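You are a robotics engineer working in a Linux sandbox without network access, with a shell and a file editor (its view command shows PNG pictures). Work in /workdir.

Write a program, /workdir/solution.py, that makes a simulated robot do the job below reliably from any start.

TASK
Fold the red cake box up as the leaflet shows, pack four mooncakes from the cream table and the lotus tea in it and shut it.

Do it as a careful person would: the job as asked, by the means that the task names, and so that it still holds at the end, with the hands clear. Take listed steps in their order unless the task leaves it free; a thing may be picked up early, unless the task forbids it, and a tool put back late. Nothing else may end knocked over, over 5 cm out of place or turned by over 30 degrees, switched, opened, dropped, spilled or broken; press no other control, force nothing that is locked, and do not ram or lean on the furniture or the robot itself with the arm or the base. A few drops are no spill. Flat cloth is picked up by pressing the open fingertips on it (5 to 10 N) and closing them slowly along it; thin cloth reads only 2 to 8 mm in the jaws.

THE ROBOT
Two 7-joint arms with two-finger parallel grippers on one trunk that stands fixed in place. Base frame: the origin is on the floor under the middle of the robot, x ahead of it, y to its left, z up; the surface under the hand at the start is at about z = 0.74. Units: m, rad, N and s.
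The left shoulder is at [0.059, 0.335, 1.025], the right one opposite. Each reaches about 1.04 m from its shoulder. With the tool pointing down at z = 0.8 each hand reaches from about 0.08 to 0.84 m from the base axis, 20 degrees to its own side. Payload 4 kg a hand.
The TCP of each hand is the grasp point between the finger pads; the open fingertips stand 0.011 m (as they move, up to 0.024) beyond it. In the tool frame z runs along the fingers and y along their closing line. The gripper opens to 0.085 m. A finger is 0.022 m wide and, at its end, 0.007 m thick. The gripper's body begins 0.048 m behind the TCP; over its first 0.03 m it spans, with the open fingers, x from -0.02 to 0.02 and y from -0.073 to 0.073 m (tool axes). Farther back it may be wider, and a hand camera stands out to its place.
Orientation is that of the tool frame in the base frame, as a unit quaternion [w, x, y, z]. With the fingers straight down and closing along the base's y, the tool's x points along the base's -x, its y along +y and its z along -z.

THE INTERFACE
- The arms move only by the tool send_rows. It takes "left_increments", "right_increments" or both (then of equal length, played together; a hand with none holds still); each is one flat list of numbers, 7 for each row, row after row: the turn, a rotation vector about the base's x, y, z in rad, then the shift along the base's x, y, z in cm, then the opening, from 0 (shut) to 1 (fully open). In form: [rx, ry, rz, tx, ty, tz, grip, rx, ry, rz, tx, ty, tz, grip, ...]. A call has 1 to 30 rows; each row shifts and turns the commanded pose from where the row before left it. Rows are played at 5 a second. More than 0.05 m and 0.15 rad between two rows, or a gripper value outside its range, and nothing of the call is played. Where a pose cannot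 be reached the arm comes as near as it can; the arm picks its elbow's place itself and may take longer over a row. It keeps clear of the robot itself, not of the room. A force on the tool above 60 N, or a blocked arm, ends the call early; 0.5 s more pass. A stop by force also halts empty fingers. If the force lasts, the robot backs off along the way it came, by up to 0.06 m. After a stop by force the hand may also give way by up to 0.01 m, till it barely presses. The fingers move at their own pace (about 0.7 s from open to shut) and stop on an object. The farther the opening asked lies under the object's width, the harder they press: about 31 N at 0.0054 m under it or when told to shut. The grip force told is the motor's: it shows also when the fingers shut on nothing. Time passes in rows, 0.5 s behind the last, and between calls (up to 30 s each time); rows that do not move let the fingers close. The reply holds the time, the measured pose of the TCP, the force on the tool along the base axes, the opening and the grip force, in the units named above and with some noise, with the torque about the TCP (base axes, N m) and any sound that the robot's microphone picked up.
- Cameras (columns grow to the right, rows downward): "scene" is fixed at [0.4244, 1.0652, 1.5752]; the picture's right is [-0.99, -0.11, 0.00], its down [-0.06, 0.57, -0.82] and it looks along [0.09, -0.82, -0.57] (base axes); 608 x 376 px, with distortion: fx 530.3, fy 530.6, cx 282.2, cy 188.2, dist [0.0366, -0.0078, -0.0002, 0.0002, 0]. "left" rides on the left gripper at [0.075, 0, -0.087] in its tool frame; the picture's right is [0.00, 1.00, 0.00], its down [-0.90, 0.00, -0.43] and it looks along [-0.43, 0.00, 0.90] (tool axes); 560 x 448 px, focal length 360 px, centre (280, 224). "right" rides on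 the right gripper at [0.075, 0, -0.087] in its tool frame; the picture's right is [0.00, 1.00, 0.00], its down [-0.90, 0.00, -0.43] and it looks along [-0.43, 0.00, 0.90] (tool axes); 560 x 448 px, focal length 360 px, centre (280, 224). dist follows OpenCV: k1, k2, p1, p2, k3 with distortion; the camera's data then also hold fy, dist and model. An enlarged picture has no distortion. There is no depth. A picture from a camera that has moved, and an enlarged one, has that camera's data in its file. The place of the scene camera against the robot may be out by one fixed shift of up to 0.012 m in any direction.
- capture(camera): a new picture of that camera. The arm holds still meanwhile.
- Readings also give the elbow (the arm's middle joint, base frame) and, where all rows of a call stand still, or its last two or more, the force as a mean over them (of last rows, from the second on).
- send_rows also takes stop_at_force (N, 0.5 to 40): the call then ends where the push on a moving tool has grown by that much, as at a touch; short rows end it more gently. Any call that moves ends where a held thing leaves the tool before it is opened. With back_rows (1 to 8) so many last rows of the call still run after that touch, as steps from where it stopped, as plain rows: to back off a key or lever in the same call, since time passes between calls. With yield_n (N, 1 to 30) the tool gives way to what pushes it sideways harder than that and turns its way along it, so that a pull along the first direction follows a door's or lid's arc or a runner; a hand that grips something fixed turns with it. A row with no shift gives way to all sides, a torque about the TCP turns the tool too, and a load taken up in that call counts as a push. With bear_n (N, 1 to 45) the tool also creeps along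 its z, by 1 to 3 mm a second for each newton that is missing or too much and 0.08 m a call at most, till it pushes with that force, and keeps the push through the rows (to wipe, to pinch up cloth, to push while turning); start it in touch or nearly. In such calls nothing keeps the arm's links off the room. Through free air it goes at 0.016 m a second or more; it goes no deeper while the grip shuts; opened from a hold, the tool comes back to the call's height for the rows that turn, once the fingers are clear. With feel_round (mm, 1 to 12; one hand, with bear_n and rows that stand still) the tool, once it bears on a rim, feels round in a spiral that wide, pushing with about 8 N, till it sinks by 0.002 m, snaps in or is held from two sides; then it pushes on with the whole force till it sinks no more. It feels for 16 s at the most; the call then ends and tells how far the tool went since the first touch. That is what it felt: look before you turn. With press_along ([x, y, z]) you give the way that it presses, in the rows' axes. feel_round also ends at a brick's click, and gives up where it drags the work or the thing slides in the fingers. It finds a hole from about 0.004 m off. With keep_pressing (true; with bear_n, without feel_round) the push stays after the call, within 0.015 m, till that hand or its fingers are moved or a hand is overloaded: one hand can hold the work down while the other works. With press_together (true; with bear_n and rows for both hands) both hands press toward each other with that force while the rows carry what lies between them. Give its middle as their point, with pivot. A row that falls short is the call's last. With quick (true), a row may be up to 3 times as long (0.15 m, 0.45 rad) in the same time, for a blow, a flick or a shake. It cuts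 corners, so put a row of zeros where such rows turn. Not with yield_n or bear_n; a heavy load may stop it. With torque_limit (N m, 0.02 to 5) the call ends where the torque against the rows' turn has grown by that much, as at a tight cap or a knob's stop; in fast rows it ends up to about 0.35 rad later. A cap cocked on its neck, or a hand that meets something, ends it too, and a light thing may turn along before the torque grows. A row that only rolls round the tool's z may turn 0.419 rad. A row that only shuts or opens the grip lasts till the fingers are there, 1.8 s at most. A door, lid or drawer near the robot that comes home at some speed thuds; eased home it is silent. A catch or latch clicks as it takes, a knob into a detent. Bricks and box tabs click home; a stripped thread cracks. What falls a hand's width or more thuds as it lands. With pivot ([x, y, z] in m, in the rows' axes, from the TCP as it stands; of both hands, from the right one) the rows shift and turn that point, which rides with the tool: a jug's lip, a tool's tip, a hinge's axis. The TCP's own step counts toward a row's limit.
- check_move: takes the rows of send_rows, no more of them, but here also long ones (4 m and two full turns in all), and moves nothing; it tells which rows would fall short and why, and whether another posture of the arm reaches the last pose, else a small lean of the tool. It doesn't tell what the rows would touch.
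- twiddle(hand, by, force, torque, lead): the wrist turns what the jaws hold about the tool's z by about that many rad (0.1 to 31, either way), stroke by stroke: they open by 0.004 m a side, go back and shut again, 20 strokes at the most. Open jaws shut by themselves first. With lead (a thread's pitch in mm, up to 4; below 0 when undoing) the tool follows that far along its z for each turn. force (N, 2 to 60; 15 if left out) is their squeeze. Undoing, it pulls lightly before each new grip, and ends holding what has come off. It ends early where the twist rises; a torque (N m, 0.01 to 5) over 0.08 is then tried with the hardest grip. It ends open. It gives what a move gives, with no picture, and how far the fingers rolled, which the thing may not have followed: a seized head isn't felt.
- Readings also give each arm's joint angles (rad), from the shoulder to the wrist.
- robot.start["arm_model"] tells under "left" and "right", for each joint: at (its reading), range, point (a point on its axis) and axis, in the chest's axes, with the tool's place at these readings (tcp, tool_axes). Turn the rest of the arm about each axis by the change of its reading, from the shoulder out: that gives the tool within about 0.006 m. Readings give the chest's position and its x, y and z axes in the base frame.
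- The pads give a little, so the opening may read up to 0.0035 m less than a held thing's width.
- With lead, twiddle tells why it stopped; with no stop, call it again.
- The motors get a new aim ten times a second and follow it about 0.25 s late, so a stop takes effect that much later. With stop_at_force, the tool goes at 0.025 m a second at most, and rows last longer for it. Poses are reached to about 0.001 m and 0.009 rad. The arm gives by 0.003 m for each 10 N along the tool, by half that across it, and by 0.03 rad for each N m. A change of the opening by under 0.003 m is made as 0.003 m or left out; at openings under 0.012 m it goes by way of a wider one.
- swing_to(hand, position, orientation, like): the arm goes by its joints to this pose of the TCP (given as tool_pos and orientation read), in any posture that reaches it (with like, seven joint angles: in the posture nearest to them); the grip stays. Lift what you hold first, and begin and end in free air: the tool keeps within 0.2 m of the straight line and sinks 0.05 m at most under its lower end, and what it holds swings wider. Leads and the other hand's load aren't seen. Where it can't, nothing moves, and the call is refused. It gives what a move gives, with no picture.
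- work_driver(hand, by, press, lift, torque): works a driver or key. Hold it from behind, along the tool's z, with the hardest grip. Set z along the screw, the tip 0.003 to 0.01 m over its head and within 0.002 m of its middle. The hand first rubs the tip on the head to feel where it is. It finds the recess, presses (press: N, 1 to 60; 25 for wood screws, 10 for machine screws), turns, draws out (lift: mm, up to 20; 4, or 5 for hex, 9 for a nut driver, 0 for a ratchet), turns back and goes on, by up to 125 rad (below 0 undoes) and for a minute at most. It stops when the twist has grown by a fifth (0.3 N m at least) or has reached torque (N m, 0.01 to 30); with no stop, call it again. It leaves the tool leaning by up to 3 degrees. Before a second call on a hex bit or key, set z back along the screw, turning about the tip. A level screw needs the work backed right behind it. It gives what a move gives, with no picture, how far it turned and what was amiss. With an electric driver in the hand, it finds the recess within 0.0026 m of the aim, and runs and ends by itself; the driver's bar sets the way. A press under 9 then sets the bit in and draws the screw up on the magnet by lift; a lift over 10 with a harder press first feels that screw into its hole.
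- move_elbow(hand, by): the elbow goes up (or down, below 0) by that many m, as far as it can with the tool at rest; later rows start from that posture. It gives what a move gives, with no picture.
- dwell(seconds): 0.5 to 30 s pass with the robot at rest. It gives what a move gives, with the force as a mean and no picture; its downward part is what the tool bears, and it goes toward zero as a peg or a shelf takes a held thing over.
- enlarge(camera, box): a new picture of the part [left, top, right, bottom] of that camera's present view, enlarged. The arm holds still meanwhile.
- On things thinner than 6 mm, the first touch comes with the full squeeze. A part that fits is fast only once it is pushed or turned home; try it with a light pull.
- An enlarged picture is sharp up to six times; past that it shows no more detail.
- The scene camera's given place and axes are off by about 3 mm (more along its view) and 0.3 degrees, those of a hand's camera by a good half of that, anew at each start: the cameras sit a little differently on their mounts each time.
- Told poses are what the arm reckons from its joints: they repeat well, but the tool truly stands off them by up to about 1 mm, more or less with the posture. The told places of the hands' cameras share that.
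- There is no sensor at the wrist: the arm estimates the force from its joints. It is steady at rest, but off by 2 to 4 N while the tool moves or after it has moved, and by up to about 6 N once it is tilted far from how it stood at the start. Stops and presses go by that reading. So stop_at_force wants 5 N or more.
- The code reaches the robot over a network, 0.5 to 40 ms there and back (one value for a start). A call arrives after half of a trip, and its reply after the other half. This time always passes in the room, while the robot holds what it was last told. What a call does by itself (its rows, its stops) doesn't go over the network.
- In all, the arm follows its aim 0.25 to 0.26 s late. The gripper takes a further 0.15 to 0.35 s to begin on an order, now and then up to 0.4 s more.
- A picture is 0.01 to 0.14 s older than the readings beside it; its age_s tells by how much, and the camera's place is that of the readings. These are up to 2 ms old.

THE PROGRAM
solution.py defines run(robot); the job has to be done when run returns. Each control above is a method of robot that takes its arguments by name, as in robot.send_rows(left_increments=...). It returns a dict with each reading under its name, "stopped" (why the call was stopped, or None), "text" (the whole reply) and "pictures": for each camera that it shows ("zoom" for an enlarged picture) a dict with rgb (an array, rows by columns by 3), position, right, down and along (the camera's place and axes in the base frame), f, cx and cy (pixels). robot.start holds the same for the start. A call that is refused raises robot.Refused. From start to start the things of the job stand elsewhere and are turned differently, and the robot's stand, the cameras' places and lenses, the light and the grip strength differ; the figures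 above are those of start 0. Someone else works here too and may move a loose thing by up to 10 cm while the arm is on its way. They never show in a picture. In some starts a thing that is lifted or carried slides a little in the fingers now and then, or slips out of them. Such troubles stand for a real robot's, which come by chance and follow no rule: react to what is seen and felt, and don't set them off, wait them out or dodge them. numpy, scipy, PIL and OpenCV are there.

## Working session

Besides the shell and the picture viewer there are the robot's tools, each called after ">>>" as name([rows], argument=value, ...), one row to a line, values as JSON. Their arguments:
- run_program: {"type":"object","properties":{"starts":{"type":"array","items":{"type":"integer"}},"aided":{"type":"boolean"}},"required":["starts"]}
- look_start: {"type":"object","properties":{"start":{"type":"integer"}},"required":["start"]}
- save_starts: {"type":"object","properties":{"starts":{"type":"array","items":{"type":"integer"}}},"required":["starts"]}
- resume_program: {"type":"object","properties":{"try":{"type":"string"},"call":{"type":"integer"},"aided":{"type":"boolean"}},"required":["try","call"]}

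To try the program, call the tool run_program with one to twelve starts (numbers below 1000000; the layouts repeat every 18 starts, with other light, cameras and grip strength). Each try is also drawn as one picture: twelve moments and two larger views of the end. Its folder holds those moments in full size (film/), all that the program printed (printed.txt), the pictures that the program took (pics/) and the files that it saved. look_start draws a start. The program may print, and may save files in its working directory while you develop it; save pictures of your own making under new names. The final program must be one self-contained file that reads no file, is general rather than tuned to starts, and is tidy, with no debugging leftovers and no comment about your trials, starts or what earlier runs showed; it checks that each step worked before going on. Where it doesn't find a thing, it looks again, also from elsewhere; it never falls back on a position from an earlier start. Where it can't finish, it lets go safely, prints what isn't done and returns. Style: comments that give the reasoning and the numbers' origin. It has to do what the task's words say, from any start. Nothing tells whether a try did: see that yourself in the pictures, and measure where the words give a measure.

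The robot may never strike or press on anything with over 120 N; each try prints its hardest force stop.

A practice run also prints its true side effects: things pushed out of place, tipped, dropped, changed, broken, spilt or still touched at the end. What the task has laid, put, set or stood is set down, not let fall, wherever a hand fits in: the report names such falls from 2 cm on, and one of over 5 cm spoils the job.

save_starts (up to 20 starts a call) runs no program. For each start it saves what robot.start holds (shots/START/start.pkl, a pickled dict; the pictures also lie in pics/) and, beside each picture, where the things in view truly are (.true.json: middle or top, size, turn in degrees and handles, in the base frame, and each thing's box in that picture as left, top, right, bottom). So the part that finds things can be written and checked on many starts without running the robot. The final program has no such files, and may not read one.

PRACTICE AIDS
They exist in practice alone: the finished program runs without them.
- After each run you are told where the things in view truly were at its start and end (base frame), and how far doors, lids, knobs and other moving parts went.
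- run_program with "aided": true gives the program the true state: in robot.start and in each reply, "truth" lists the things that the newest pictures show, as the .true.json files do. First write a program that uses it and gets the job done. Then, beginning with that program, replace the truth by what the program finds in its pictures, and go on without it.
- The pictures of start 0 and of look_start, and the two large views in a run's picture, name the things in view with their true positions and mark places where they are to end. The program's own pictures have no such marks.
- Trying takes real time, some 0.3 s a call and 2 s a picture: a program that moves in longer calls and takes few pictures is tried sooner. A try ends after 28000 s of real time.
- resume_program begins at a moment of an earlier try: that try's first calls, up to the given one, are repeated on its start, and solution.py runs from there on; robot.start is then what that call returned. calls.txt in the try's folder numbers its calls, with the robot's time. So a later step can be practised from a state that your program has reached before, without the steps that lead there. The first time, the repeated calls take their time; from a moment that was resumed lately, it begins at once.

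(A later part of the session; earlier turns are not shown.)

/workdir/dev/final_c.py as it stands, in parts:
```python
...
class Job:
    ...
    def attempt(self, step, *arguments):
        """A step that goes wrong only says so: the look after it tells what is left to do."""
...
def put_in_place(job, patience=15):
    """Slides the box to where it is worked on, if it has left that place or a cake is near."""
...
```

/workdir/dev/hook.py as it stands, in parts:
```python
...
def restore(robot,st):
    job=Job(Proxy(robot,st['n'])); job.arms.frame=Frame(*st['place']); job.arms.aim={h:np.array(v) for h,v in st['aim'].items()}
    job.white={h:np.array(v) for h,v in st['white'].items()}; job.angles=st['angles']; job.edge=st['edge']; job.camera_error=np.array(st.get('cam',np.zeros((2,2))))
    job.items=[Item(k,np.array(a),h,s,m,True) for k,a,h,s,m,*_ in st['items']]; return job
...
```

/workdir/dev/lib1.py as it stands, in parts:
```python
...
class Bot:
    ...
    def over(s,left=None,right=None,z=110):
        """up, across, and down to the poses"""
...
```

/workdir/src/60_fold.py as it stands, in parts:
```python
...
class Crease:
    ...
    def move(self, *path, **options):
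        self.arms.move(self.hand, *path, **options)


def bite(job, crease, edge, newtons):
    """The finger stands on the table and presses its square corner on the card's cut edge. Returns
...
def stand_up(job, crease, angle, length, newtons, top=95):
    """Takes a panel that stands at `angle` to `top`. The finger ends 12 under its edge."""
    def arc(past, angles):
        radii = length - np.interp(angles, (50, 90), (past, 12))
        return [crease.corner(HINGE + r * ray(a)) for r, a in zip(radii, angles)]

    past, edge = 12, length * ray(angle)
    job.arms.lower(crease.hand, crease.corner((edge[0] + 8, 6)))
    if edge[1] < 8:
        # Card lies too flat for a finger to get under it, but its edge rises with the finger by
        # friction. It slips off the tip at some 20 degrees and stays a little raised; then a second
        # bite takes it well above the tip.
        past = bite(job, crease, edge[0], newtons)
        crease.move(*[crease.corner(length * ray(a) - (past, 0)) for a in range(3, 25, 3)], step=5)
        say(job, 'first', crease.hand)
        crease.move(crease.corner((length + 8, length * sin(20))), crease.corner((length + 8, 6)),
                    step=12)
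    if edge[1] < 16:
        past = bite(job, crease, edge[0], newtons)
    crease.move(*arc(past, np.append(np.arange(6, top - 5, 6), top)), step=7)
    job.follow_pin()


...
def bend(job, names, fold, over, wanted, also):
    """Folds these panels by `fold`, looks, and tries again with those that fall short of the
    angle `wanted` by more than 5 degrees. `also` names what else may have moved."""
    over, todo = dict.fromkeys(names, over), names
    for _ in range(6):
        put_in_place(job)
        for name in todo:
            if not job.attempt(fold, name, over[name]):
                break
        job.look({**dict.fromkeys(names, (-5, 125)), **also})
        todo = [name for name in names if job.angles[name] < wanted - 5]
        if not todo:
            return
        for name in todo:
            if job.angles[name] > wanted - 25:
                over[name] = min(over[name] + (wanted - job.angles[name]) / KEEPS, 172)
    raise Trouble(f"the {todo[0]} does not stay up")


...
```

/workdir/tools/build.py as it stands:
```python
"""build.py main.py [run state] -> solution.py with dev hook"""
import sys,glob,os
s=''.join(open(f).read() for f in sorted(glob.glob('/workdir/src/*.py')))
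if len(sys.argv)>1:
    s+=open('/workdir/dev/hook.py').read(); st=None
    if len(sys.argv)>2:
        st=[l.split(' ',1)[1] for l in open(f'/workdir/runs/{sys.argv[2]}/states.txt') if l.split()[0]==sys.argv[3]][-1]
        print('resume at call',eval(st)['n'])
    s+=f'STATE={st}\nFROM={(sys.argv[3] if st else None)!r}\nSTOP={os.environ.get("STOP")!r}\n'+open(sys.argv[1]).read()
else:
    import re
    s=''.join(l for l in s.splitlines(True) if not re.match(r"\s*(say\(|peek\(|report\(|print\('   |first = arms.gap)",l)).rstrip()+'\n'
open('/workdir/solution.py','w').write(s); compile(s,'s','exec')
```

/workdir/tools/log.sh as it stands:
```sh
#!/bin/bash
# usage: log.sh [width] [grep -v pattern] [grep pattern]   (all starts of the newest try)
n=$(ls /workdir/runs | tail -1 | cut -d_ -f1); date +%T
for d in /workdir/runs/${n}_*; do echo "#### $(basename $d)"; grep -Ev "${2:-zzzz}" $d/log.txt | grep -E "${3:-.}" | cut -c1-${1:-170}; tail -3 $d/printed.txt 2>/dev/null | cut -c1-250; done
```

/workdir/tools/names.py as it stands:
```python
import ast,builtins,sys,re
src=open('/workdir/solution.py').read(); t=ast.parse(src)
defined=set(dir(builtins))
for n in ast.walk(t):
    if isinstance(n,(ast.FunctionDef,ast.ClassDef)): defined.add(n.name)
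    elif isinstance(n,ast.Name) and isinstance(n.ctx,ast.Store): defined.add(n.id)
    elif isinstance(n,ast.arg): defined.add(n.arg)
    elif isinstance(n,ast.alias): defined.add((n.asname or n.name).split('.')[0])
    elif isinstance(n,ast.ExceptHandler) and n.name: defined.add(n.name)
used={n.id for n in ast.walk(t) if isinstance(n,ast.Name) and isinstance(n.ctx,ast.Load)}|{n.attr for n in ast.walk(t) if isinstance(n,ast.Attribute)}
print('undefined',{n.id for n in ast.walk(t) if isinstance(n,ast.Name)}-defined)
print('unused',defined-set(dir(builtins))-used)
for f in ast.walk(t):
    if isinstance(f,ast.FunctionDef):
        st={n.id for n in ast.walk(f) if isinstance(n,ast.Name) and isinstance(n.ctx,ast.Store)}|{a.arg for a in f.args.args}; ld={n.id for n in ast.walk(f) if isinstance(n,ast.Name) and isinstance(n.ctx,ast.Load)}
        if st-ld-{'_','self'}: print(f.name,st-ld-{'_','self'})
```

View /workdir/view/m.png

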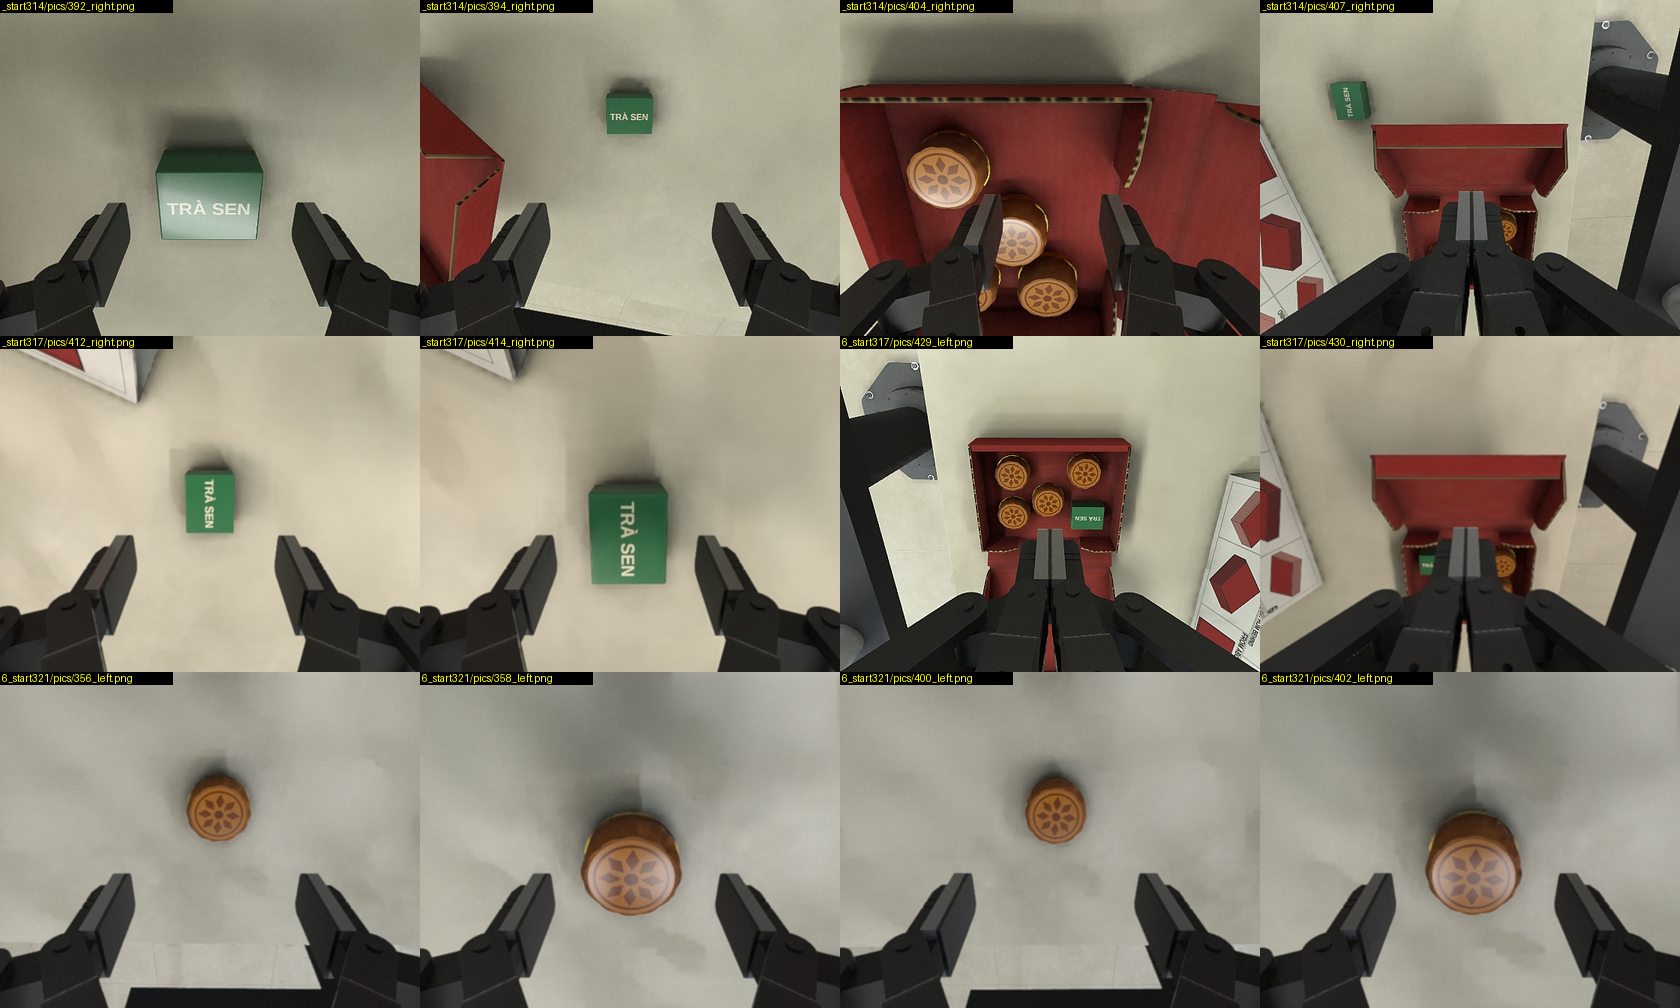

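```bash
cd /workdir; python3 - <<'E'
def sub(f,a,b):
    s=open(f).read(); assert s.count(a)==1,(f,a,s.count(a)); open(f,'w').write(s.replace(a,b))
sub('src/60_fold.py','''        put_in_place(job)
        for name in todo:
            if not job.attempt(fold, name, over[name]):
                break
''','''        put_in_place(job)
        held = []                        # only a fold that ran to its end tells of the spring
        for name in todo:
            if not job.attempt(fold, name, over[name]):
                break
            held.append(name)
''')
sub('src/60_fold.py','''            if job.angles[name] > wanted - 25:
''','''            if name in held and job.angles[name] > wanted - 25:
''')
sub('src/60_fold.py','''    if edge[1] < 16:
        past = bite(job, crease, edge[0], newtons)
    crease.move(*arc''','''    if edge[1] < 16 and angle < 16:                # a steeper panel rides up the finger by itself
        past = bite(job, crease, edge[0], newtons)
    crease.move(*arc''')
E
cat > dev/flap.py <<'E'
def run(robot):
    job=restore(robot,STATE)
    bend(job,["flap"],fold_panel,116,69,{"back wall":(-5,45)})
E
python3 tools/build.py dev/flap.py 085_start5 wall
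```

```text
resume at call 204
```

>>> resume_program(try="085_start5", call=204, aided=true)

```text
start 5: the program ran to its end; ended at 415 s after 17 calls; force stops 0; side effects: none; picture: runs/087_start5/film.png
truly, at the start (base frame, m): red cake box middle [0.583, 0.047, 0.741], turned 175.0 degrees; mooncake middle [0.509, -0.358, 0.753], turned -35.0 degrees; red cake box inside top [0.583, 0.045, 0.743], turned 175.0 degrees; mooncake middle [0.573, 0.379, 0.753], turned -97.0 degrees; mooncake middle [0.701, 0.313, 0.753], turned -80.0 degrees; mooncake middle [0.656, -0.351, 0.753], turned -80.0 degrees; lotus tea middle [0.747, -0.263, 0.754], turned 105.0 degrees; red cake box right front ear middle [0.462, 0.17, 0.741], turned to -0.0 degrees (shut 90.0, open 0.0); red cake box wall top middle [0.594, 0.184, 0.741], turned to -0.0 degrees (shut 90.0, open 0.0); red cake box front wall middle [0.592, 0.157, 0.741], turned to -0.0 degrees (shut 90.0, open 0.0); red cake box inner wall middle [0.597, 0.211, 0.741], turned to -0.0 degrees (shut 90.0, open 0.0); red cake box lid flap middle [0.556, -0.27, 0.741], turned to 0.0 degrees (shut 90.0, open 0.0); red cake box right side middle [0.453, 0.058, 0.741], turned to 0.0 degrees (shut 90.0, open 0.0); red cake box lid middle [0.565, -0.169, 0.741], turned to 0.0 degrees (shut 90.0, open 0.0); red cake box right lid wing middle [0.444, -0.162, 0.741], turned to 0.0 degrees (shut 90.0, open 0.0); red cake box left lid wing middle [0.685, -0.182, 0.741], turned to 0.0 degrees (shut 90.0, open 0.0)
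truly, at the end (base frame, m): red cake box middle [0.607, 0.069, 0.741], turned 180.0 degrees; mooncake middle [0.509, -0.358, 0.753], turned -35.0 degrees; red cake box inside top [0.607, 0.068, 0.743], turned 180.0 degrees; mooncake middle [0.573, 0.379, 0.753], turned -97.0 degrees; mooncake middle [0.701, 0.313, 0.753], turned -80.0 degrees; mooncake middle [0.656, -0.351, 0.753], turned -80.0 degrees; lotus tea middle [0.747, -0.263, 0.754], turned 105.0 degrees; red cake box wall top middle [0.607, 0.153, 0.789], turned to 91.7 degrees (shut 90.0, open 0.0); red cake box lid flap middle [0.607, -0.233, 0.778], turned to 68.1 degrees (shut 90.0, open 0.0); red cake box front wall middle [0.607, 0.156, 0.766], turned to 89.4 degrees (shut 90.0, open 0.0); red cake box inner wall middle [0.607, 0.149, 0.766], turned to 87.5 degrees (shut 90.0, open 0.0); red cake box lid middle [0.607, -0.146, 0.753], turned to -0.6 degrees (shut 90.0, open 0.0); red cake box left side middle [0.714, 0.069, 0.766], turned to 89.4 degrees (shut 90.0, open 0.0); red cake box right side middle [0.501, 0.07, 0.766], turned to 89.4 degrees (shut 90.0, open 0.0); red cake box right lid wing middle [0.486, -0.149, 0.753], turned to 0.1 degrees (shut 90.0, open 0.0); red cake box left lid wing middle [0.728, -0.15, 0.753], turned to 0.1 degrees (shut 90.0, open 0.0)
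truly, parts that move: red cake box right front ear turns from 90 (shut) to 0 (open) degrees: -0 at the start, -0 to -0 on the way, -0 at the end; red cake box wall top turns from 90 (shut) to 0 (open) degrees: -0 at the start, -0 to 91.7 on the way, 91.7 at the end; red cake box front wall turns from 90 (shut) to 0 (open) degrees: -0 at the start, -0 to 89.4 on the way, 89.4 at the end; red cake box inner wall turns from 90 (shut) to 0 (open) degrees: -0 at the start, -0 to 87.5 on the way, 87.5 at the end; red cake box lid flap turns from 90 (shut) to 0 (open) degrees: 0 at the start, -5 to 118.8 on the way, 68.1 at the end; red cake box right side turns from 90 (shut) to 0 (open) degrees: 0 at the start, 0 to 89.4 on the way, 89.4 at the end; red cake box lid turns from 90 (shut) to 0 (open) degrees: 0 at the start, -1.1 to 11.3 on the way, -0.6 at the end; red cake box right lid wing turns from 90 (shut) to 0 (open) degrees: 0 at the start, 0 to 0.1 on the way, 0.1 at the end
```

```bash
cd /workdir; tools/log.sh 170
```

```text
00:31:43
#### 087_start5
   off [('left', array([-0.1, -2.6,  1.1]))]
   over 116 aim 120 is 112.1 [-9.6 27.6] [ 0.1 -3.7  4.6] [609.1  68.9  -0.3]
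   over 116 aim 125 is 117.9 [-12.4  26.6] [ 0.1 -2.7  4.5] [609.1  68.9  -0.3]
look #221 t=415 p2 [610.1  67.9  -0.3] err[ 3.1 -1.1 -0.3] bw=4/? f=72/68 (fs 89)
```

```bash
cd /workdir; python3 tools/build.py; python3 tools/names.py; awk 'length>100' solution.py; diff dev/final_c.py solution.py; cp solution.py dev/final_d.py; rm -rf dev/src_088; cp -r src dev/src_088; md5sum solution.py
```

```text
undefined set()
unused {'__init__', 'run', '_'}
951c951
<     if edge[1] < 16:
---
>     if edge[1] < 16 and angle < 16:                # a steeper panel rides up the finger by itself
1049a1050
>         held = []                        # only a fold that ran to its end tells of the spring
1052a1054
>             held.append(name)
1058c1060
<             if job.angles[name] > wanted - 25:
---
>             if name in held and job.angles[name] > wanted - 25:
d9186f104946cd3130a0d2b120062653  solution.py
```

>>> run_program(starts=[414,415,416,417,420,421,422,423,425,426,428,429])

```text
start 414: the program ran to its end; ended at 806 s after 420 calls; force stops 0; side effects: none; picture: runs/088_start414/film.png
truly, at the start (base frame, m): red cake box middle [0.47, -0.036, 0.741], turned 178.0 degrees; mooncake middle [0.672, -0.312, 0.753], turned 13.0 degrees; red cake box inside top [0.47, -0.038, 0.743], turned 178.0 degrees; mooncake middle [0.484, -0.451, 0.753], turned -40.0 degrees; mooncake middle [0.463, 0.234, 0.753], turned -55.0 degrees; mooncake middle [0.597, 0.363, 0.753], turned -36.0 degrees; lotus tea middle [0.708, -0.171, 0.754], turned -85.0 degrees; red cake box left lid wing middle [0.582, -0.26, 0.741], turned to 0.0 degrees (shut 90.0, open 0.0); red cake box lid flap middle [0.458, -0.353, 0.741], turned to 0.0 degrees (shut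 90.0, open 0.0); red cake box lid middle [0.462, -0.252, 0.741], turned to 0.0 degrees (shut 90.0, open 0.0); red cake box left back ear middle [0.597, -0.151, 0.741], turned to 0.0 degrees (shut 90.0, open 0.0); red cake box back wall middle [0.466, -0.147, 0.741], turned to -0.0 degrees (shut 90.0, open 0.0); red cake box right lid wing middle [0.341, -0.251, 0.741], turned to 0.0 degrees (shut 90.0, open 0.0); red cake box inner wall middle [0.477, 0.129, 0.741], turned to -0.0 degrees (shut 90.0, open 0.0); red cake box wall top middle [0.476, 0.102, 0.741], turned to -0.0 degrees (shut 90.0, open 0.0); red cake box front wall middle [0.475, 0.074, 0.741], turned to -0.0 degrees (shut 90.0, open 0.0)
truly, at the end (base frame, m): red cake box wall top middle [0.518, 0.091, 0.79], turned to 89.8 degrees (shut 90.0, open 0.0); red cake box lid middle [0.52, 0.002, 0.786], turned to 93.0 degrees (shut 90.0, open 0.0); red cake box front wall middle [0.518, 0.095, 0.766], turned to 89.4 degrees (shut 90.0, open 0.0); red cake box right lid wing middle [0.417, 0.003, 0.767], turned to 89.5 degrees (shut 90.0, open 0.0); red cake box left lid wing middle [0.618, 0.006, 0.768], turned to 101.8 degrees (shut 90.0, open 0.0); red cake box right side middle [0.413, 0.006, 0.766], turned to 89.5 degrees (shut 90.0, open 0.0); red cake box left side middle [0.626, 0.009, 0.766], turned to 89.5 degrees (shut 90.0, open 0.0); red cake box back wall middle [0.521, -0.079, 0.766], turned to 89.3 degrees (shut 90.0, open 0.0); box leaflet middle [0.846, 0.102, 0.873], turned -105.0 degrees
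truly, parts that move: red cake box left lid wing turns from 90 (shut) to 0 (open) degrees: 0 at the start, 0 to 172 on the way, 101.8 at the end; red cake box lid flap turns from 90 (shut) to 0 (open) degrees: 0 at the start, -3.1 to 115.3 on the way, 87 at the end; red cake box lid turns from 90 (shut) to 0 (open) degrees: 0 at the start, -12.3 to 93 on the way, 93 at the end; red cake box left back ear turns from 90 (shut) to 0 (open) degrees: 0 at the start, -16.3 to 157.8 on the way, 89.5 at the end; red cake box back wall turns from 90 (shut) to 0 (open) degrees: -0 at the start, -1.5 to 90.6 on the way, 89.3 at the end; red cake box right lid wing turns from 90 (shut) to 0 (open) degrees: 0 at the start, 0 to 161 on the way, 89.5 at the end; red cake box inner wall turns from 90 (shut) to 0 (open) degrees: -0 at the start, -1.4 to 120.8 on the way, 89.4 at the end; red cake box wall top turns from 90 (shut) to 0 (open) degrees: -0 at the start, -0.2 to 90.5 on the way, 89.8 at the end
The box is folded, packed and shut.

start 415: the program ran to its end; ended at 689 s after 380 calls; force stops 0; side effects: none; picture: runs/088_start415/film.png
truly, at the start (base frame, m): red cake box middle [0.528, 0.014, 0.741], turned 149.0 degrees; mooncake middle [0.499, 0.341, 0.753], turned -63.0 degrees; red cake box inside top [0.528, 0.013, 0.743], turned 149.0 degrees; mooncake middle [0.562, -0.398, 0.753], turned -17.0 degrees; mooncake middle [0.403, 0.312, 0.753], turned -74.0 degrees; mooncake middle [0.728, -0.348, 0.753], turned 50.0 degrees; lotus tea middle [0.668, -0.224, 0.754], turned 149.0 degrees; red cake box right front ear middle [0.474, 0.178, 0.741], turned to -0.0 degrees (shut 90.0, open 0.0); red cake box left lid wing middle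 [0.52, -0.236, 0.741], turned to 0.0 degrees (shut 90.0, open 0.0); red cake box inner wall middle [0.613, 0.156, 0.741], turned to -0.0 degrees (shut 90.0, open 0.0); red cake box wall top middle [0.599, 0.133, 0.741], turned to -0.0 degrees (shut 90.0, open 0.0); red cake box left back ear middle [0.584, -0.147, 0.741], turned to 0.0 degrees (shut 90.0, open 0.0); red cake box lid middle [0.418, -0.171, 0.741], turned to 0.0 degrees (shut 90.0, open 0.0); red cake box front wall middle [0.585, 0.11, 0.741], turned to -0.0 degrees (shut 90.0, open 0.0); red cake box back wall middle [0.472, -0.081, 0.741], turned to -0.0 degrees (shut 90.0, open 0.0); red cake box right side middle [0.416, 0.081, 0.741], turned to 0.0 degrees (shut 90.0, open 0.0)
truly, at the end (base frame, m): red cake box middle [0.519, 0.086, 0.741], turned 177.0 degrees; red cake box wall top middle [0.523, 0.169, 0.79], turned to 87.0 degrees (shut 90.0, open 0.0); red cake box lid middle [0.519, 0.08, 0.786], turned to 93.0 degrees (shut 90.0, open 0.0); red cake box inner wall middle [0.523, 0.165, 0.766], turned to 92.1 degrees (shut 90.0, open 0.0); red cake box front wall middle [0.523, 0.172, 0.766], turned to 89.4 degrees (shut 90.0, open 0.0); red cake box left side middle [0.625, 0.081, 0.766], turned to 89.5 degrees (shut 90.0, open 0.0); red cake box right lid wing middle [0.417, 0.087, 0.767], turned to 90.4 degrees (shut 90.0, open 0.0); red cake box right side middle [0.412, 0.091, 0.766], turned to 89.5 degrees (shut 90.0, open 0.0); red cake box back wall middle [0.515, -0.001, 0.766], turned to 89.3 degrees (shut 90.0, open 0.0); box leaflet middle [0.854, 0.065, 0.873], turned -79.0 degrees
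truly, parts that move: red cake box right front ear turns from 90 (shut) to 0 (open) degrees: -0 at the start, -17.7 to 151.1 on the way, 89.6 at the end; red cake box left lid wing turns from 90 (shut) to 0 (open) degrees: 0 at the start, 0 to 159 on the way, 92.1 at the end; red cake box inner wall turns from 90 (shut) to 0 (open) degrees: -0 at the start, -0.2 to 119.9 on the way, 92.1 at the end; red cake box wall top turns from 90 (shut) to 0 (open) degrees: -0 at the start, -0.2 to 87.3 on the way, 87 at the end; red cake box left back ear turns from 90 (shut) to 0 (open) degrees: 0 at the start, -14.5 to 160.2 on the way, 89.5 at the end; red cake box lid turns from 90 (shut) to 0 (open) degrees: 0 at the start, -7.5 to 93 on the way, 93 at the end; red cake box front wall turns from 90 (shut) to 0 (open) degrees: -0 at the start, -0 to 94.4 on the way, 89.4 at the end; red cake box back wall turns from 90 (shut) to 0 (open) degrees: -0 at the start, -0.3 to 90.6 on the way, 89.3 at the end
The box is folded, packed and shut.

start 416: the program ran to its end; ended at 705 s after 390 calls; force stops 0; side effects: none; picture: runs/088_start416/film.png
truly, at the start (base frame, m): red cake box middle [0.515, 0.061, 0.741], turned 158.0 degrees; mooncake middle [0.475, -0.367, 0.753], turned -21.0 degrees; red cake box inside top [0.515, 0.059, 0.743], turned 158.0 degrees; mooncake middle [0.594, -0.32, 0.753], turned -9.0 degrees; mooncake middle [0.529, 0.374, 0.753], turned -43.0 degrees; mooncake middle [0.381, 0.288, 0.753], turned -111.0 degrees; lotus tea middle [0.763, -0.411, 0.754], turned 40.0 degrees; red cake box right side middle [0.394, 0.111, 0.741], turned to 0.0 degrees (shut 90.0, open 0.0); red cake box right front ear middle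 [0.437, 0.215, 0.741], turned to -0.0 degrees (shut 90.0, open 0.0); red cake box front wall middle [0.557, 0.164, 0.741], turned to -0.0 degrees (shut 90.0, open 0.0); red cake box lid flap middle [0.394, -0.232, 0.741], turned to 0.0 degrees (shut 90.0, open 0.0); red cake box wall top middle [0.568, 0.189, 0.741], turned to -0.0 degrees (shut 90.0, open 0.0); red cake box left lid wing middle [0.543, -0.188, 0.741], turned to 0.0 degrees (shut 90.0, open 0.0); red cake box right back ear middle [0.353, 0.009, 0.741], turned to 0.0 degrees (shut 90.0, open 0.0); red cake box inner wall middle [0.578, 0.214, 0.741], turned to -0.0 degrees (shut 90.0, open 0.0); red cake box lid middle [0.433, -0.139, 0.741], turned to 0.0 degrees (shut 90.0, open 0.0)
truly, at the end (base frame, m): red cake box middle [0.51, 0.067, 0.741], turned 177.0 degrees; red cake box wall top middle [0.514, 0.15, 0.789], turned to 91.3 degrees (shut 90.0, open 0.0); red cake box lid middle [0.51, 0.062, 0.786], turned to 92.7 degrees (shut 90.0, open 0.0); red cake box front wall middle [0.514, 0.154, 0.766], turned to 89.4 degrees (shut 90.0, open 0.0); red cake box right lid wing middle [0.408, 0.068, 0.767], turned to 89.8 degrees (shut 90.0, open 0.0); red cake box right side middle [0.403, 0.072, 0.766], turned to 89.4 degrees (shut 90.0, open 0.0); red cake box left side middle [0.617, 0.062, 0.766], turned to 89.4 degrees (shut 90.0, open 0.0); red cake box back wall middle [0.506, -0.02, 0.766], turned to 89.7 degrees (shut 90.0, open 0.0); box leaflet middle [0.813, -0.029, 0.873], turned -92.0 degrees
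truly, parts that move: red cake box right side turns from 90 (shut) to 0 (open) degrees: 0 at the start, 0 to 143.6 on the way, 89.4 at the end; red cake box right front ear turns from 90 (shut) to 0 (open) degrees: -0 at the start, -20.8 to 151.2 on the way, 89.6 at the end; red cake box front wall turns from 90 (shut) to 0 (open) degrees: -0 at the start, -0 to 93.8 on the way, 89.4 at the end; red cake box lid flap turns from 90 (shut) to 0 (open) degrees: 0 at the start, -4.5 to 114.9 on the way, 87.5 at the end; red cake box wall top turns from 90 (shut) to 0 (open) degrees: -0 at the start, -0.2 to 97 on the way, 91.3 at the end; red cake box left lid wing turns from 90 (shut) to 0 (open) degrees: 0 at the start, 0 to 160.8 on the way, 93.5 at the end; red cake box right back ear turns from 90 (shut) to 0 (open) degrees: 0 at the start, -20.8 to 155.3 on the way, 89.6 at the end; red cake box inner wall turns from 90 (shut) to 0 (open) degrees: -0 at the start, -0.2 to 109.3 on the way, 87.9 at the end
The box is folded, packed and shut.

start 417: the program ran to its end; ended at 736 s after 396 calls; force stops 0; side effects: none; picture: runs/088_start417/film.png
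truly, at the start (base frame, m): red cake box middle [0.489, 0.015, 0.741], turned -159.0 degrees; mooncake middle [0.617, -0.411, 0.753], turned -147.0 degrees; red cake box inside top [0.49, 0.014, 0.743], turned -159.0 degrees; mooncake middle [0.58, 0.302, 0.753], turned -53.0 degrees; mooncake middle [0.46, 0.339, 0.753], turned -90.0 degrees; mooncake middle [0.477, -0.378, 0.753], turned -11.0 degrees; lotus tea middle [0.75, -0.257, 0.754], turned 103.0 degrees; red cake box left front ear middle [0.572, 0.166, 0.741], turned to -0.0 degrees (shut 90.0, open 0.0); red cake box wall top middle [0.441, 0.145, 0.741], turned to -0.0 degrees (shut 90.0, open 0.0); red cake box inner wall middle [0.431, 0.17, 0.741], turned to -0.0 degrees (shut 90.0, open 0.0); red cake box front wall middle [0.45, 0.119, 0.741], turned to -0.0 degrees (shut 90.0, open 0.0); red cake box right lid wing middle [0.453, -0.232, 0.741], turned to 0.0 degrees (shut 90.0, open 0.0); red cake box lid middle [0.565, -0.187, 0.741], turned to 0.0 degrees (shut 90.0, open 0.0); red cake box lid flap middle [0.6, -0.282, 0.741], turned to 0.0 degrees (shut 90.0, open 0.0); red cake box left side middle [0.612, 0.061, 0.741], turned to 0.0 degrees (shut 90.0, open 0.0); red cake box right back ear middle [0.406, -0.134, 0.741], turned to 0.0 degrees (shut 90.0, open 0.0)
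truly, at the end (base frame, m): red cake box inside top [0.507, 0.049, 0.743], turned -178.0 degrees; red cake box wall top middle [0.504, 0.134, 0.79], turned to 89.4 degrees (shut 90.0, open 0.0); red cake box lid middle [0.507, 0.044, 0.786], turned to 94.1 degrees (shut 90.0, open 0.0); red cake box inner wall middle [0.504, 0.131, 0.766], turned to 89.7 degrees (shut 90.0, open 0.0); red cake box front wall middle [0.504, 0.138, 0.766], turned to 89.4 degrees (shut 90.0, open 0.0); red cake box right lid wing middle [0.405, 0.044, 0.767], turned to 89.3 degrees (shut 90.0, open 0.0); red cake box left side middle [0.613, 0.054, 0.766], turned to 89.5 degrees (shut 90.0, open 0.0); red cake box right side middle [0.4, 0.047, 0.766], turned to 89.5 degrees (shut 90.0, open 0.0); red cake box back wall middle [0.51, -0.036, 0.766], turned to 88.2 degrees (shut 90.0, open 0.0); box leaflet middle [0.851, 0.062, 0.873], turned -83.0 degrees
truly, parts that move: red cake box left front ear turns from 90 (shut) to 0 (open) degrees: -0 at the start, -22.6 to 152.1 on the way, 89.6 at the end; red cake box wall top turns from 90 (shut) to 0 (open) degrees: -0 at the start, -0.2 to 89.7 on the way, 89.4 at the end; red cake box inner wall turns from 90 (shut) to 0 (open) degrees: -0 at the start, -0.2 to 120.2 on the way, 89.7 at the end; red cake box front wall turns from 90 (shut) to 0 (open) degrees: -0 at the start, -0 to 94.9 on the way, 89.4 at the end; red cake box right lid wing turns from 90 (shut) to 0 (open) degrees: 0 at the start, 0 to 158.7 on the way, 89.3 at the end; red cake box lid turns from 90 (shut) to 0 (open) degrees: 0 at the start, -14 to 94.1 on the way, 94.1 at the end; red cake box lid flap turns from 90 (shut) to 0 (open) degrees: 0 at the start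, -3.8 to 117.5 on the way, 85.8 at the end; red cake box left side turns from 90 (shut) to 0 (open) degrees: 0 at the start, 0 to 144.3 on the way, 89.5 at the end
The box is folded, packed and shut.

start 420: the program ran to its end; ended at 701 s after 385 calls; force stops 0; side effects: none; picture: runs/088_start420/film.png
truly, at the start (base frame, m): red cake box middle [0.602, 0.075, 0.741], turned 173.0 degrees; mooncake middle [0.511, -0.37, 0.753], turned -48.0 degrees; red cake box inside top [0.602, 0.074, 0.743], turned 173.0 degrees; mooncake middle [0.567, 0.366, 0.753], turned -28.0 degrees; mooncake middle [0.84, -0.42, 0.753], turned 141.0 degrees; mooncake middle [0.452, 0.356, 0.753], turned -72.0 degrees; lotus tea middle [0.77, -0.122, 0.754], turned -41.0 degrees; red cake box lid flap middle [0.562, -0.24, 0.741], turned to 0.0 degrees (shut 90.0, open 0.0); red cake box lid middle [0.574, -0.139, 0.741], turned to 0.0 degrees (shut 90.0, open 0.0); red cake box right lid wing middle [0.454, -0.127, 0.741], turned to 0.0 degrees (shut 90.0, open 0.0); red cake box right front ear middle [0.487, 0.203, 0.741], turned to -0.0 degrees (shut 90.0, open 0.0); red cake box right side middle [0.472, 0.092, 0.741], turned to 0.0 degrees (shut 90.0, open 0.0); red cake box left lid wing middle [0.694, -0.158, 0.741], turned to 0.0 degrees (shut 90.0, open 0.0); red cake box right back ear middle [0.458, -0.018, 0.741], turned to 0.0 degrees (shut 90.0, open 0.0); red cake box front wall middle [0.616, 0.185, 0.741], turned to -0.0 degrees (shut 90.0, open 0.0); red cake box back wall middle [0.588, -0.035, 0.741], turned to -0.0 degrees (shut 90.0, open 0.0)
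truly, at the end (base frame, m): red cake box wall top middle [0.554, 0.13, 0.789], turned to 92.0 degrees (shut 90.0, open 0.0); red cake box lid middle [0.555, 0.04, 0.786], turned to 93.6 degrees (shut 90.0, open 0.0); red cake box front wall middle [0.554, 0.133, 0.766], turned to 89.4 degrees (shut 90.0, open 0.0); red cake box inner wall middle [0.554, 0.126, 0.766], turned to 87.1 degrees (shut 90.0, open 0.0); red cake box right lid wing middle [0.453, 0.042, 0.768], turned to 90.4 degrees (shut 90.0, open 0.0); red cake box left side middle [0.662, 0.047, 0.766], turned to 89.5 degrees (shut 90.0, open 0.0); red cake box right side middle [0.448, 0.045, 0.766], turned to 89.5 degrees (shut 90.0, open 0.0); red cake box back wall middle [0.556, -0.041, 0.766], turned to 88.7 degrees (shut 90.0, open 0.0)
truly, parts that move: red cake box lid flap turns from 90 (shut) to 0 (open) degrees: 0 at the start, -3.7 to 120.8 on the way, 86.3 at the end; red cake box lid turns from 90 (shut) to 0 (open) degrees: 0 at the start, -6.8 to 93.6 on the way, 93.6 at the end; red cake box right lid wing turns from 90 (shut) to 0 (open) degrees: 0 at the start, 0 to 158.5 on the way, 90.4 at the end; red cake box right front ear turns from 90 (shut) to 0 (open) degrees: -0 at the start, -19.5 to 151.1 on the way, 89.6 at the end; red cake box right side turns from 90 (shut) to 0 (open) degrees: 0 at the start, 0 to 143.1 on the way, 89.5 at the end; red cake box left lid wing turns from 90 (shut) to 0 (open) degrees: 0 at the start, 0 to 159.6 on the way, 92.9 at the end; red cake box right back ear turns from 90 (shut) to 0 (open) degrees: 0 at the start, -19.4 to 153.4 on the way, 89.5 at the end; red cake box front wall turns from 90 (shut) to 0 (open) degrees: -0 at the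 start, -0 to 93.7 on the way, 89.4 at the end
The box is folded, packed and shut.

start 421: the program ran to its end; ended at 715 s after 386 calls; force stops 0; side effects: none; picture: runs/088_start421/film.png
truly, at the start (base frame, m): red cake box middle [0.641, 0.13, 0.741], turned 166.0 degrees; mooncake middle [0.576, 0.423, 0.753], turned -102.0 degrees; red cake box inside top [0.641, 0.129, 0.743], turned 166.0 degrees; mooncake middle [0.79, -0.306, 0.753], turned -158.0 degrees; mooncake middle [0.719, 0.397, 0.753], turned -74.0 degrees; mooncake middle [0.614, -0.274, 0.753], turned -67.0 degrees; lotus tea middle [0.804, -0.154, 0.754], turned 165.0 degrees; red cake box lid flap middle [0.566, -0.178, 0.741], turned to 0.0 degrees (shut 90.0, open 0.0); red cake box right side middle [0.514, 0.161, 0.741], turned to 0.0 degrees (shut 90.0, open 0.0); red cake box right front ear middle [0.541, 0.271, 0.741], turned to -0.0 degrees (shut 90.0, open 0.0); red cake box lid middle [0.59, -0.08, 0.741], turned to 0.0 degrees (shut 90.0, open 0.0); red cake box right lid wing middle [0.472, -0.054, 0.741], turned to 0.0 degrees (shut 90.0, open 0.0); red cake box right back ear middle [0.488, 0.054, 0.741], turned to 0.0 degrees (shut 90.0, open 0.0); red cake box front wall middle [0.668, 0.238, 0.741], turned to -0.0 degrees (shut 90.0, open 0.0); red cake box wall top middle [0.674, 0.264, 0.741], turned to -0.0 degrees (shut 90.0, open 0.0); red cake box left lid wing middle [0.706, -0.112, 0.741], turned to 0.0 degrees (shut 90.0, open 0.0)
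truly, at the end (base frame, m): red cake box middle [0.622, 0.144, 0.741], turned 179.0 degrees; red cake box wall top middle [0.624, 0.228, 0.79], turned to 90.5 degrees (shut 90.0, open 0.0); red cake box lid middle [0.622, 0.138, 0.786], turned to 93.7 degrees (shut 90.0, open 0.0); red cake box front wall middle [0.624, 0.231, 0.766], turned to 89.4 degrees (shut 90.0, open 0.0); red cake box right lid wing middle [0.52, 0.143, 0.767], turned to 89.6 degrees (shut 90.0, open 0.0); red cake box right side middle [0.516, 0.147, 0.766], turned to 89.5 degrees (shut 90.0, open 0.0); red cake box left side middle [0.729, 0.142, 0.766], turned to 89.5 degrees (shut 90.0, open 0.0); red cake box back wall middle [0.62, 0.057, 0.766], turned to 88.6 degrees (shut 90.0, open 0.0); box leaflet middle [0.98, 0.121, 0.873], turned -83.0 degrees
truly, parts that move: red cake box lid flap turns from 90 (shut) to 0 (open) degrees: 0 at the start, -10.8 to 115.7 on the way, 86.2 at the end; red cake box right side turns from 90 (shut) to 0 (open) degrees: 0 at the start, 0 to 141.5 on the way, 89.5 at the end; red cake box right front ear turns from 90 (shut) to 0 (open) degrees: -0 at the start, -14.5 to 153.4 on the way, 89.6 at the end; red cake box lid turns from 90 (shut) to 0 (open) degrees: 0 at the start, -11.7 to 93.7 on the way, 93.7 at the end; red cake box right lid wing turns from 90 (shut) to 0 (open) degrees: 0 at the start, 0 to 160.1 on the way, 89.6 at the end; red cake box right back ear turns from 90 (shut) to 0 (open) degrees: 0 at the start, -14.5 to 158.2 on the way, 89.5 at the end; red cake box front wall turns from 90 (shut) to 0 (open) degrees: -0 at the start, -0 to 96.4 on the way, 89.4 at the end; red cake box wall top turns from 90 (shut) to 0 (open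) degrees: -0 at the start, -0 to 90.7 on the way, 90.5 at the end
The box is folded, packed and shut.

start 422: the program ran to its end; ended at 763 s after 411 calls; force stops 0; side effects: none; picture: runs/088_start422/film.png
truly, at the start (base frame, m): red cake box middle [0.483, 0.101, 0.741], turned 144.0 degrees; mooncake middle [0.602, 0.42, 0.753], turned -38.0 degrees; red cake box inside top [0.482, 0.1, 0.743], turned 144.0 degrees; mooncake middle [0.626, -0.343, 0.753], turned -5.0 degrees; mooncake middle [0.53, -0.348, 0.753], turned -8.0 degrees; mooncake middle [0.391, 0.36, 0.753], turned -75.0 degrees; lotus tea middle [0.625, -0.208, 0.754], turned -74.0 degrees; red cake box left lid wing middle [0.452, -0.147, 0.741], turned to 0.0 degrees (shut 90.0, open 0.0); red cake box left back ear middle [0.524, -0.064, 0.741], turned to 0.0 degrees (shut 90.0, open 0.0); red cake box lid middle [0.356, -0.074, 0.741], turned to 0.0 degrees (shut 90.0, open 0.0); red cake box lid flap middle [0.297, -0.156, 0.741], turned to 0.0 degrees (shut 90.0, open 0.0); red cake box right side middle [0.377, 0.178, 0.741], turned to 0.0 degrees (shut 90.0, open 0.0); red cake box back wall middle [0.418, 0.011, 0.741], turned to -0.0 degrees (shut 90.0, open 0.0); red cake box right front ear middle [0.443, 0.269, 0.741], turned to -0.0 degrees (shut 90.0, open 0.0); red cake box left side middle [0.589, 0.025, 0.741], turned to 0.0 degrees (shut 90.0, open 0.0); red cake box front wall middle [0.547, 0.191, 0.741], turned to -0.0 degrees (shut 90.0, open 0.0)
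truly, at the end (base frame, m): red cake box middle [0.506, 0.138, 0.741], turned 176.0 degrees; red cake box wall top middle [0.511, 0.222, 0.789], turned to 92.0 degrees (shut 90.0, open 0.0); red cake box lid middle [0.505, 0.133, 0.786], turned to 92.9 degrees (shut 90.0, open 0.0); red cake box front wall middle [0.512, 0.225, 0.766], turned to 89.4 degrees (shut 90.0, open 0.0); red cake box right lid wing middle [0.404, 0.142, 0.767], turned to 90.7 degrees (shut 90.0, open 0.0); red cake box right side middle [0.399, 0.145, 0.766], turned to 89.5 degrees (shut 90.0, open 0.0); red cake box left side middle [0.612, 0.131, 0.766], turned to 89.5 degrees (shut 90.0, open 0.0); red cake box back wall middle [0.5, 0.052, 0.766], turned to 89.4 degrees (shut 90.0, open 0.0)
truly, parts that move: red cake box left lid wing turns from 90 (shut) to 0 (open) degrees: 0 at the start, 0 to 160.4 on the way, 93.4 at the end; red cake box left back ear turns from 90 (shut) to 0 (open) degrees: 0 at the start, -18.5 to 150.4 on the way, 89.5 at the end; red cake box lid turns from 90 (shut) to 0 (open) degrees: 0 at the start, -4.6 to 92.9 on the way, 92.9 at the end; red cake box lid flap turns from 90 (shut) to 0 (open) degrees: 0 at the start, -2.8 to 115.5 on the way, 87.1 at the end; red cake box right side turns from 90 (shut) to 0 (open) degrees: 0 at the start, 0 to 143 on the way, 89.5 at the end; red cake box back wall turns from 90 (shut) to 0 (open) degrees: -0 at the start, -1.6 to 90.6 on the way, 89.4 at the end; red cake box right front ear turns from 90 (shut) to 0 (open) degrees: -0 at the start, -19.1 to 155.2 on the way, 89.6 at the end; red cake box left side turns from 90 (shut) to 0 (open) degrees: 0 at the start, 0 to 142.8 on the way, 89.5 at the end
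The box is folded, packed and shut.

start 423: the program ran to its end; ended at 728 s after 403 calls; force stops 0; side effects: none; picture: runs/088_start423/film.png
truly, at the start (base frame, m): red cake box middle [0.546, 0.074, 0.741], turned 157.0 degrees; mooncake middle [0.883, -0.294, 0.753], turned -122.0 degrees; red cake box inside top [0.545, 0.072, 0.743], turned 157.0 degrees; mooncake middle [0.652, 0.337, 0.753], turned -37.0 degrees; mooncake middle [0.418, 0.347, 0.753], turned -81.0 degrees; mooncake middle [0.5, -0.329, 0.753], turned -58.0 degrees; lotus tea middle [0.725, -0.081, 0.754], turned 155.0 degrees; red cake box right front ear middle [0.469, 0.228, 0.741], turned to -0.0 degrees (shut 90.0, open 0.0); red cake box lid flap middle [0.422, -0.219, 0.741], turned to 0.0 degrees (shut 90.0, open 0.0); red cake box lid middle [0.461, -0.126, 0.741], turned to 0.0 degrees (shut 90.0, open 0.0); red cake box wall top middle [0.599, 0.201, 0.741], turned to -0.0 degrees (shut 90.0, open 0.0); red cake box front wall middle [0.589, 0.176, 0.741], turned to -0.0 degrees (shut 90.0, open 0.0); red cake box inner wall middle [0.61, 0.226, 0.741], turned to -0.0 degrees (shut 90.0, open 0.0); red cake box right side middle [0.425, 0.124, 0.741], turned to 0.0 degrees (shut 90.0, open 0.0); red cake box right lid wing middle [0.349, -0.082, 0.741], turned to 0.0 degrees (shut 90.0, open 0.0); red cake box left lid wing middle [0.571, -0.176, 0.741], turned to 0.0 degrees (shut 90.0, open 0.0)
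truly, at the end (base frame, m): red cake box middle [0.56, 0.092, 0.741], turned 176.0 degrees; red cake box wall top middle [0.565, 0.175, 0.789], turned to 93.8 degrees (shut 90.0, open 0.0); red cake box lid middle [0.559, 0.085, 0.786], turned to 94.8 degrees (shut 90.0, open 0.0); red cake box front wall middle [0.565, 0.179, 0.766], turned to 89.4 degrees (shut 90.0, open 0.0); red cake box right lid wing middle [0.458, 0.094, 0.767], turned to 89.2 degrees (shut 90.0, open 0.0); red cake box right side middle [0.453, 0.099, 0.766], turned to 89.7 degrees (shut 90.0, open 0.0); red cake box left side middle [0.666, 0.085, 0.766], turned to 89.7 degrees (shut 90.0, open 0.0); red cake box back wall middle [0.554, 0.004, 0.766], turned to 87.5 degrees (shut 90.0, open 0.0); box leaflet middle [0.91, 0.11, 0.873], turned -92.0 degrees
truly, parts that move: red cake box right front ear turns from 90 (shut) to 0 (open) degrees: -0 at the start, -17.9 to 150.7 on the way, 89.6 at the end; red cake box lid flap turns from 90 (shut) to 0 (open) degrees: 0 at the start, -3.1 to 118.3 on the way, 84.9 at the end; red cake box lid turns from 90 (shut) to 0 (open) degrees: 0 at the start, -15.2 to 94.8 on the way, 94.8 at the end; red cake box wall top turns from 90 (shut) to 0 (open) degrees: -0 at the start, -0 to 97.4 on the way, 93.8 at the end; red cake box front wall turns from 90 (shut) to 0 (open) degrees: -0 at the start, -0 to 93.3 on the way, 89.4 at the end; red cake box inner wall turns from 90 (shut) to 0 (open) degrees: -0 at the start, -0 to 109.2 on the way, 85.3 at the end; red cake box right side turns from 90 (shut) to 0 (open) degrees: 0 at the start, 0 to 142.5 on the way, 89.7 at the end; red cake box right lid wing turns from 90 (shut) to 0 (open)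 degrees: 0 at the start, 0 to 160.3 on the way, 89.2 at the end
The box is folded, packed and shut.

start 425: the program ran to its end; ended at 698 s after 386 calls; force stops 0; side effects: none; picture: runs/088_start425/film.png
truly, at the start (base frame, m): red cake box middle [0.522, 0.049, 0.741], turned -177.0 degrees; mooncake middle [0.542, -0.404, 0.753], turned 138.0 degrees; red cake box inside top [0.522, 0.047, 0.743], turned -177.0 degrees; mooncake middle [0.399, 0.297, 0.753], turned -57.0 degrees; mooncake middle [0.724, -0.328, 0.753], turned -159.0 degrees; mooncake middle [0.555, 0.291, 0.753], turned -59.0 degrees; lotus tea middle [0.767, -0.446, 0.754], turned -152.0 degrees; red cake box front wall middle [0.516, 0.159, 0.741], turned to -0.0 degrees (shut 90.0, open 0.0); red cake box wall top middle [0.515, 0.187, 0.741], turned to -0.0 degrees (shut 90.0, open 0.0); red cake box inner wall middle [0.514, 0.213, 0.741], turned to -0.0 degrees (shut 90.0, open 0.0); red cake box left front ear middle [0.647, 0.168, 0.741], turned to -0.0 degrees (shut 90.0, open 0.0); red cake box left side middle [0.653, 0.055, 0.741], turned to 0.0 degrees (shut 90.0, open 0.0); red cake box right front ear middle [0.386, 0.154, 0.741], turned to -0.0 degrees (shut 90.0, open 0.0); red cake box lid flap middle [0.538, -0.268, 0.741], turned to 0.0 degrees (shut 90.0, open 0.0); red cake box right side middle [0.392, 0.042, 0.741], turned to 0.0 degrees (shut 90.0, open 0.0); red cake box lid middle [0.533, -0.167, 0.741], turned to 0.0 degrees (shut 90.0, open 0.0)
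truly, at the end (base frame, m): red cake box middle [0.504, 0.029, 0.741], turned 179.0 degrees; red cake box wall top middle [0.506, 0.112, 0.79], turned to 86.3 degrees (shut 90.0, open 0.0); red cake box lid middle [0.504, 0.023, 0.786], turned to 93.3 degrees (shut 90.0, open 0.0); red cake box inner wall middle [0.506, 0.108, 0.766], turned to 92.9 degrees (shut 90.0, open 0.0); red cake box front wall middle [0.506, 0.115, 0.766], turned to 89.4 degrees (shut 90.0, open 0.0); red cake box right lid wing middle [0.402, 0.027, 0.767], turned to 89.8 degrees (shut 90.0, open 0.0); red cake box left side middle [0.611, 0.027, 0.766], turned to 89.5 degrees (shut 90.0, open 0.0); red cake box right side middle [0.398, 0.03, 0.766], turned to 89.5 degrees (shut 90.0, open 0.0); red cake box back wall middle [0.503, -0.058, 0.766], turned to 89.0 degrees (shut 90.0, open 0.0)
truly, parts that move: red cake box front wall turns from 90 (shut) to 0 (open) degrees: -0 at the start, -0 to 95 on the way, 89.4 at the end; red cake box wall top turns from 90 (shut) to 0 (open) degrees: -0 at the start, -0.2 to 86.5 on the way, 86.3 at the end; red cake box inner wall turns from 90 (shut) to 0 (open) degrees: -0 at the start, -0.1 to 120.6 on the way, 92.9 at the end; red cake box left front ear turns from 90 (shut) to 0 (open) degrees: -0 at the start, -19.3 to 153.1 on the way, 89.6 at the end; red cake box left side turns from 90 (shut) to 0 (open) degrees: 0 at the start, 0 to 143.1 on the way, 89.5 at the end; red cake box right front ear turns from 90 (shut) to 0 (open) degrees: -0 at the start, -19.6 to 151.4 on the way, 89.6 at the end; red cake box lid flap turns from 90 (shut) to 0 (open) degrees: 0 at the start, -4.4 to 117.3 on the way, 86.7 at the end; red cake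 box right side turns from 90 (shut) to 0 (open) degrees: 0 at the start, 0 to 143.2 on the way, 89.5 at the end
The box is folded, packed and shut.

start 426: the program ran to its end; ended at 726 s after 403 calls; force stops 0; side effects: none; picture: runs/088_start426/film.png
truly, at the start (base frame, m): red cake box middle [0.616, 0.074, 0.741], turned -169.0 degrees; mooncake middle [0.595, -0.334, 0.753], turned -174.0 degrees; red cake box inside top [0.616, 0.073, 0.743], turned -169.0 degrees; mooncake middle [0.479, 0.355, 0.753], turned -94.0 degrees; mooncake middle [0.483, -0.37, 0.753], turned -13.0 degrees; mooncake middle [0.397, 0.365, 0.753], turned -112.0 degrees; lotus tea middle [0.682, -0.356, 0.754], turned 97.0 degrees; red cake box right front ear middle [0.467, 0.161, 0.741], turned to -0.0 degrees (shut 90.0, open 0.0); red cake box wall top middle [0.59, 0.21, 0.741], turned to -0.0 degrees (shut 90.0, open 0.0); red cake box front wall middle [0.595, 0.183, 0.741], turned to -0.0 degrees (shut 90.0, open 0.0); red cake box inner wall middle [0.585, 0.237, 0.741], turned to -0.0 degrees (shut 90.0, open 0.0); red cake box right side middle [0.488, 0.05, 0.741], turned to 0.0 degrees (shut 90.0, open 0.0); red cake box right lid wing middle [0.538, -0.163, 0.741], turned to 0.0 degrees (shut 90.0, open 0.0); red cake box right back ear middle [0.508, -0.058, 0.741], turned to 0.0 degrees (shut 90.0, open 0.0); red cake box left front ear middle [0.723, 0.209, 0.741], turned to -0.0 degrees (shut 90.0, open 0.0); red cake box lid flap middle [0.675, -0.237, 0.741], turned to 0.0 degrees (shut 90.0, open 0.0)
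truly, at the end (base frame, m): red cake box middle [0.512, 0.062, 0.741], turned -179.0 degrees; red cake box wall top middle [0.511, 0.145, 0.79], turned to 89.2 degrees (shut 90.0, open 0.0); red cake box lid middle [0.512, 0.056, 0.787], turned to 92.7 degrees (shut 90.0, open 0.0); red cake box inner wall middle [0.511, 0.141, 0.766], turned to 90.0 degrees (shut 90.0, open 0.0); red cake box front wall middle [0.511, 0.149, 0.766], turned to 89.4 degrees (shut 90.0, open 0.0); red cake box left lid wing middle [0.614, 0.06, 0.768], turned to 91.2 degrees (shut 90.0, open 0.0); red cake box right lid wing middle [0.41, 0.057, 0.768], turned to 90.1 degrees (shut 90.0, open 0.0); red cake box left side middle [0.619, 0.063, 0.766], turned to 89.4 degrees (shut 90.0, open 0.0); red cake box right side middle [0.405, 0.06, 0.766], turned to 89.4 degrees (shut 90.0, open 0.0); red cake box back wall middle [0.513, -0.025, 0.766], turned to 89.4 degrees (shut 90.0, open 0.0)
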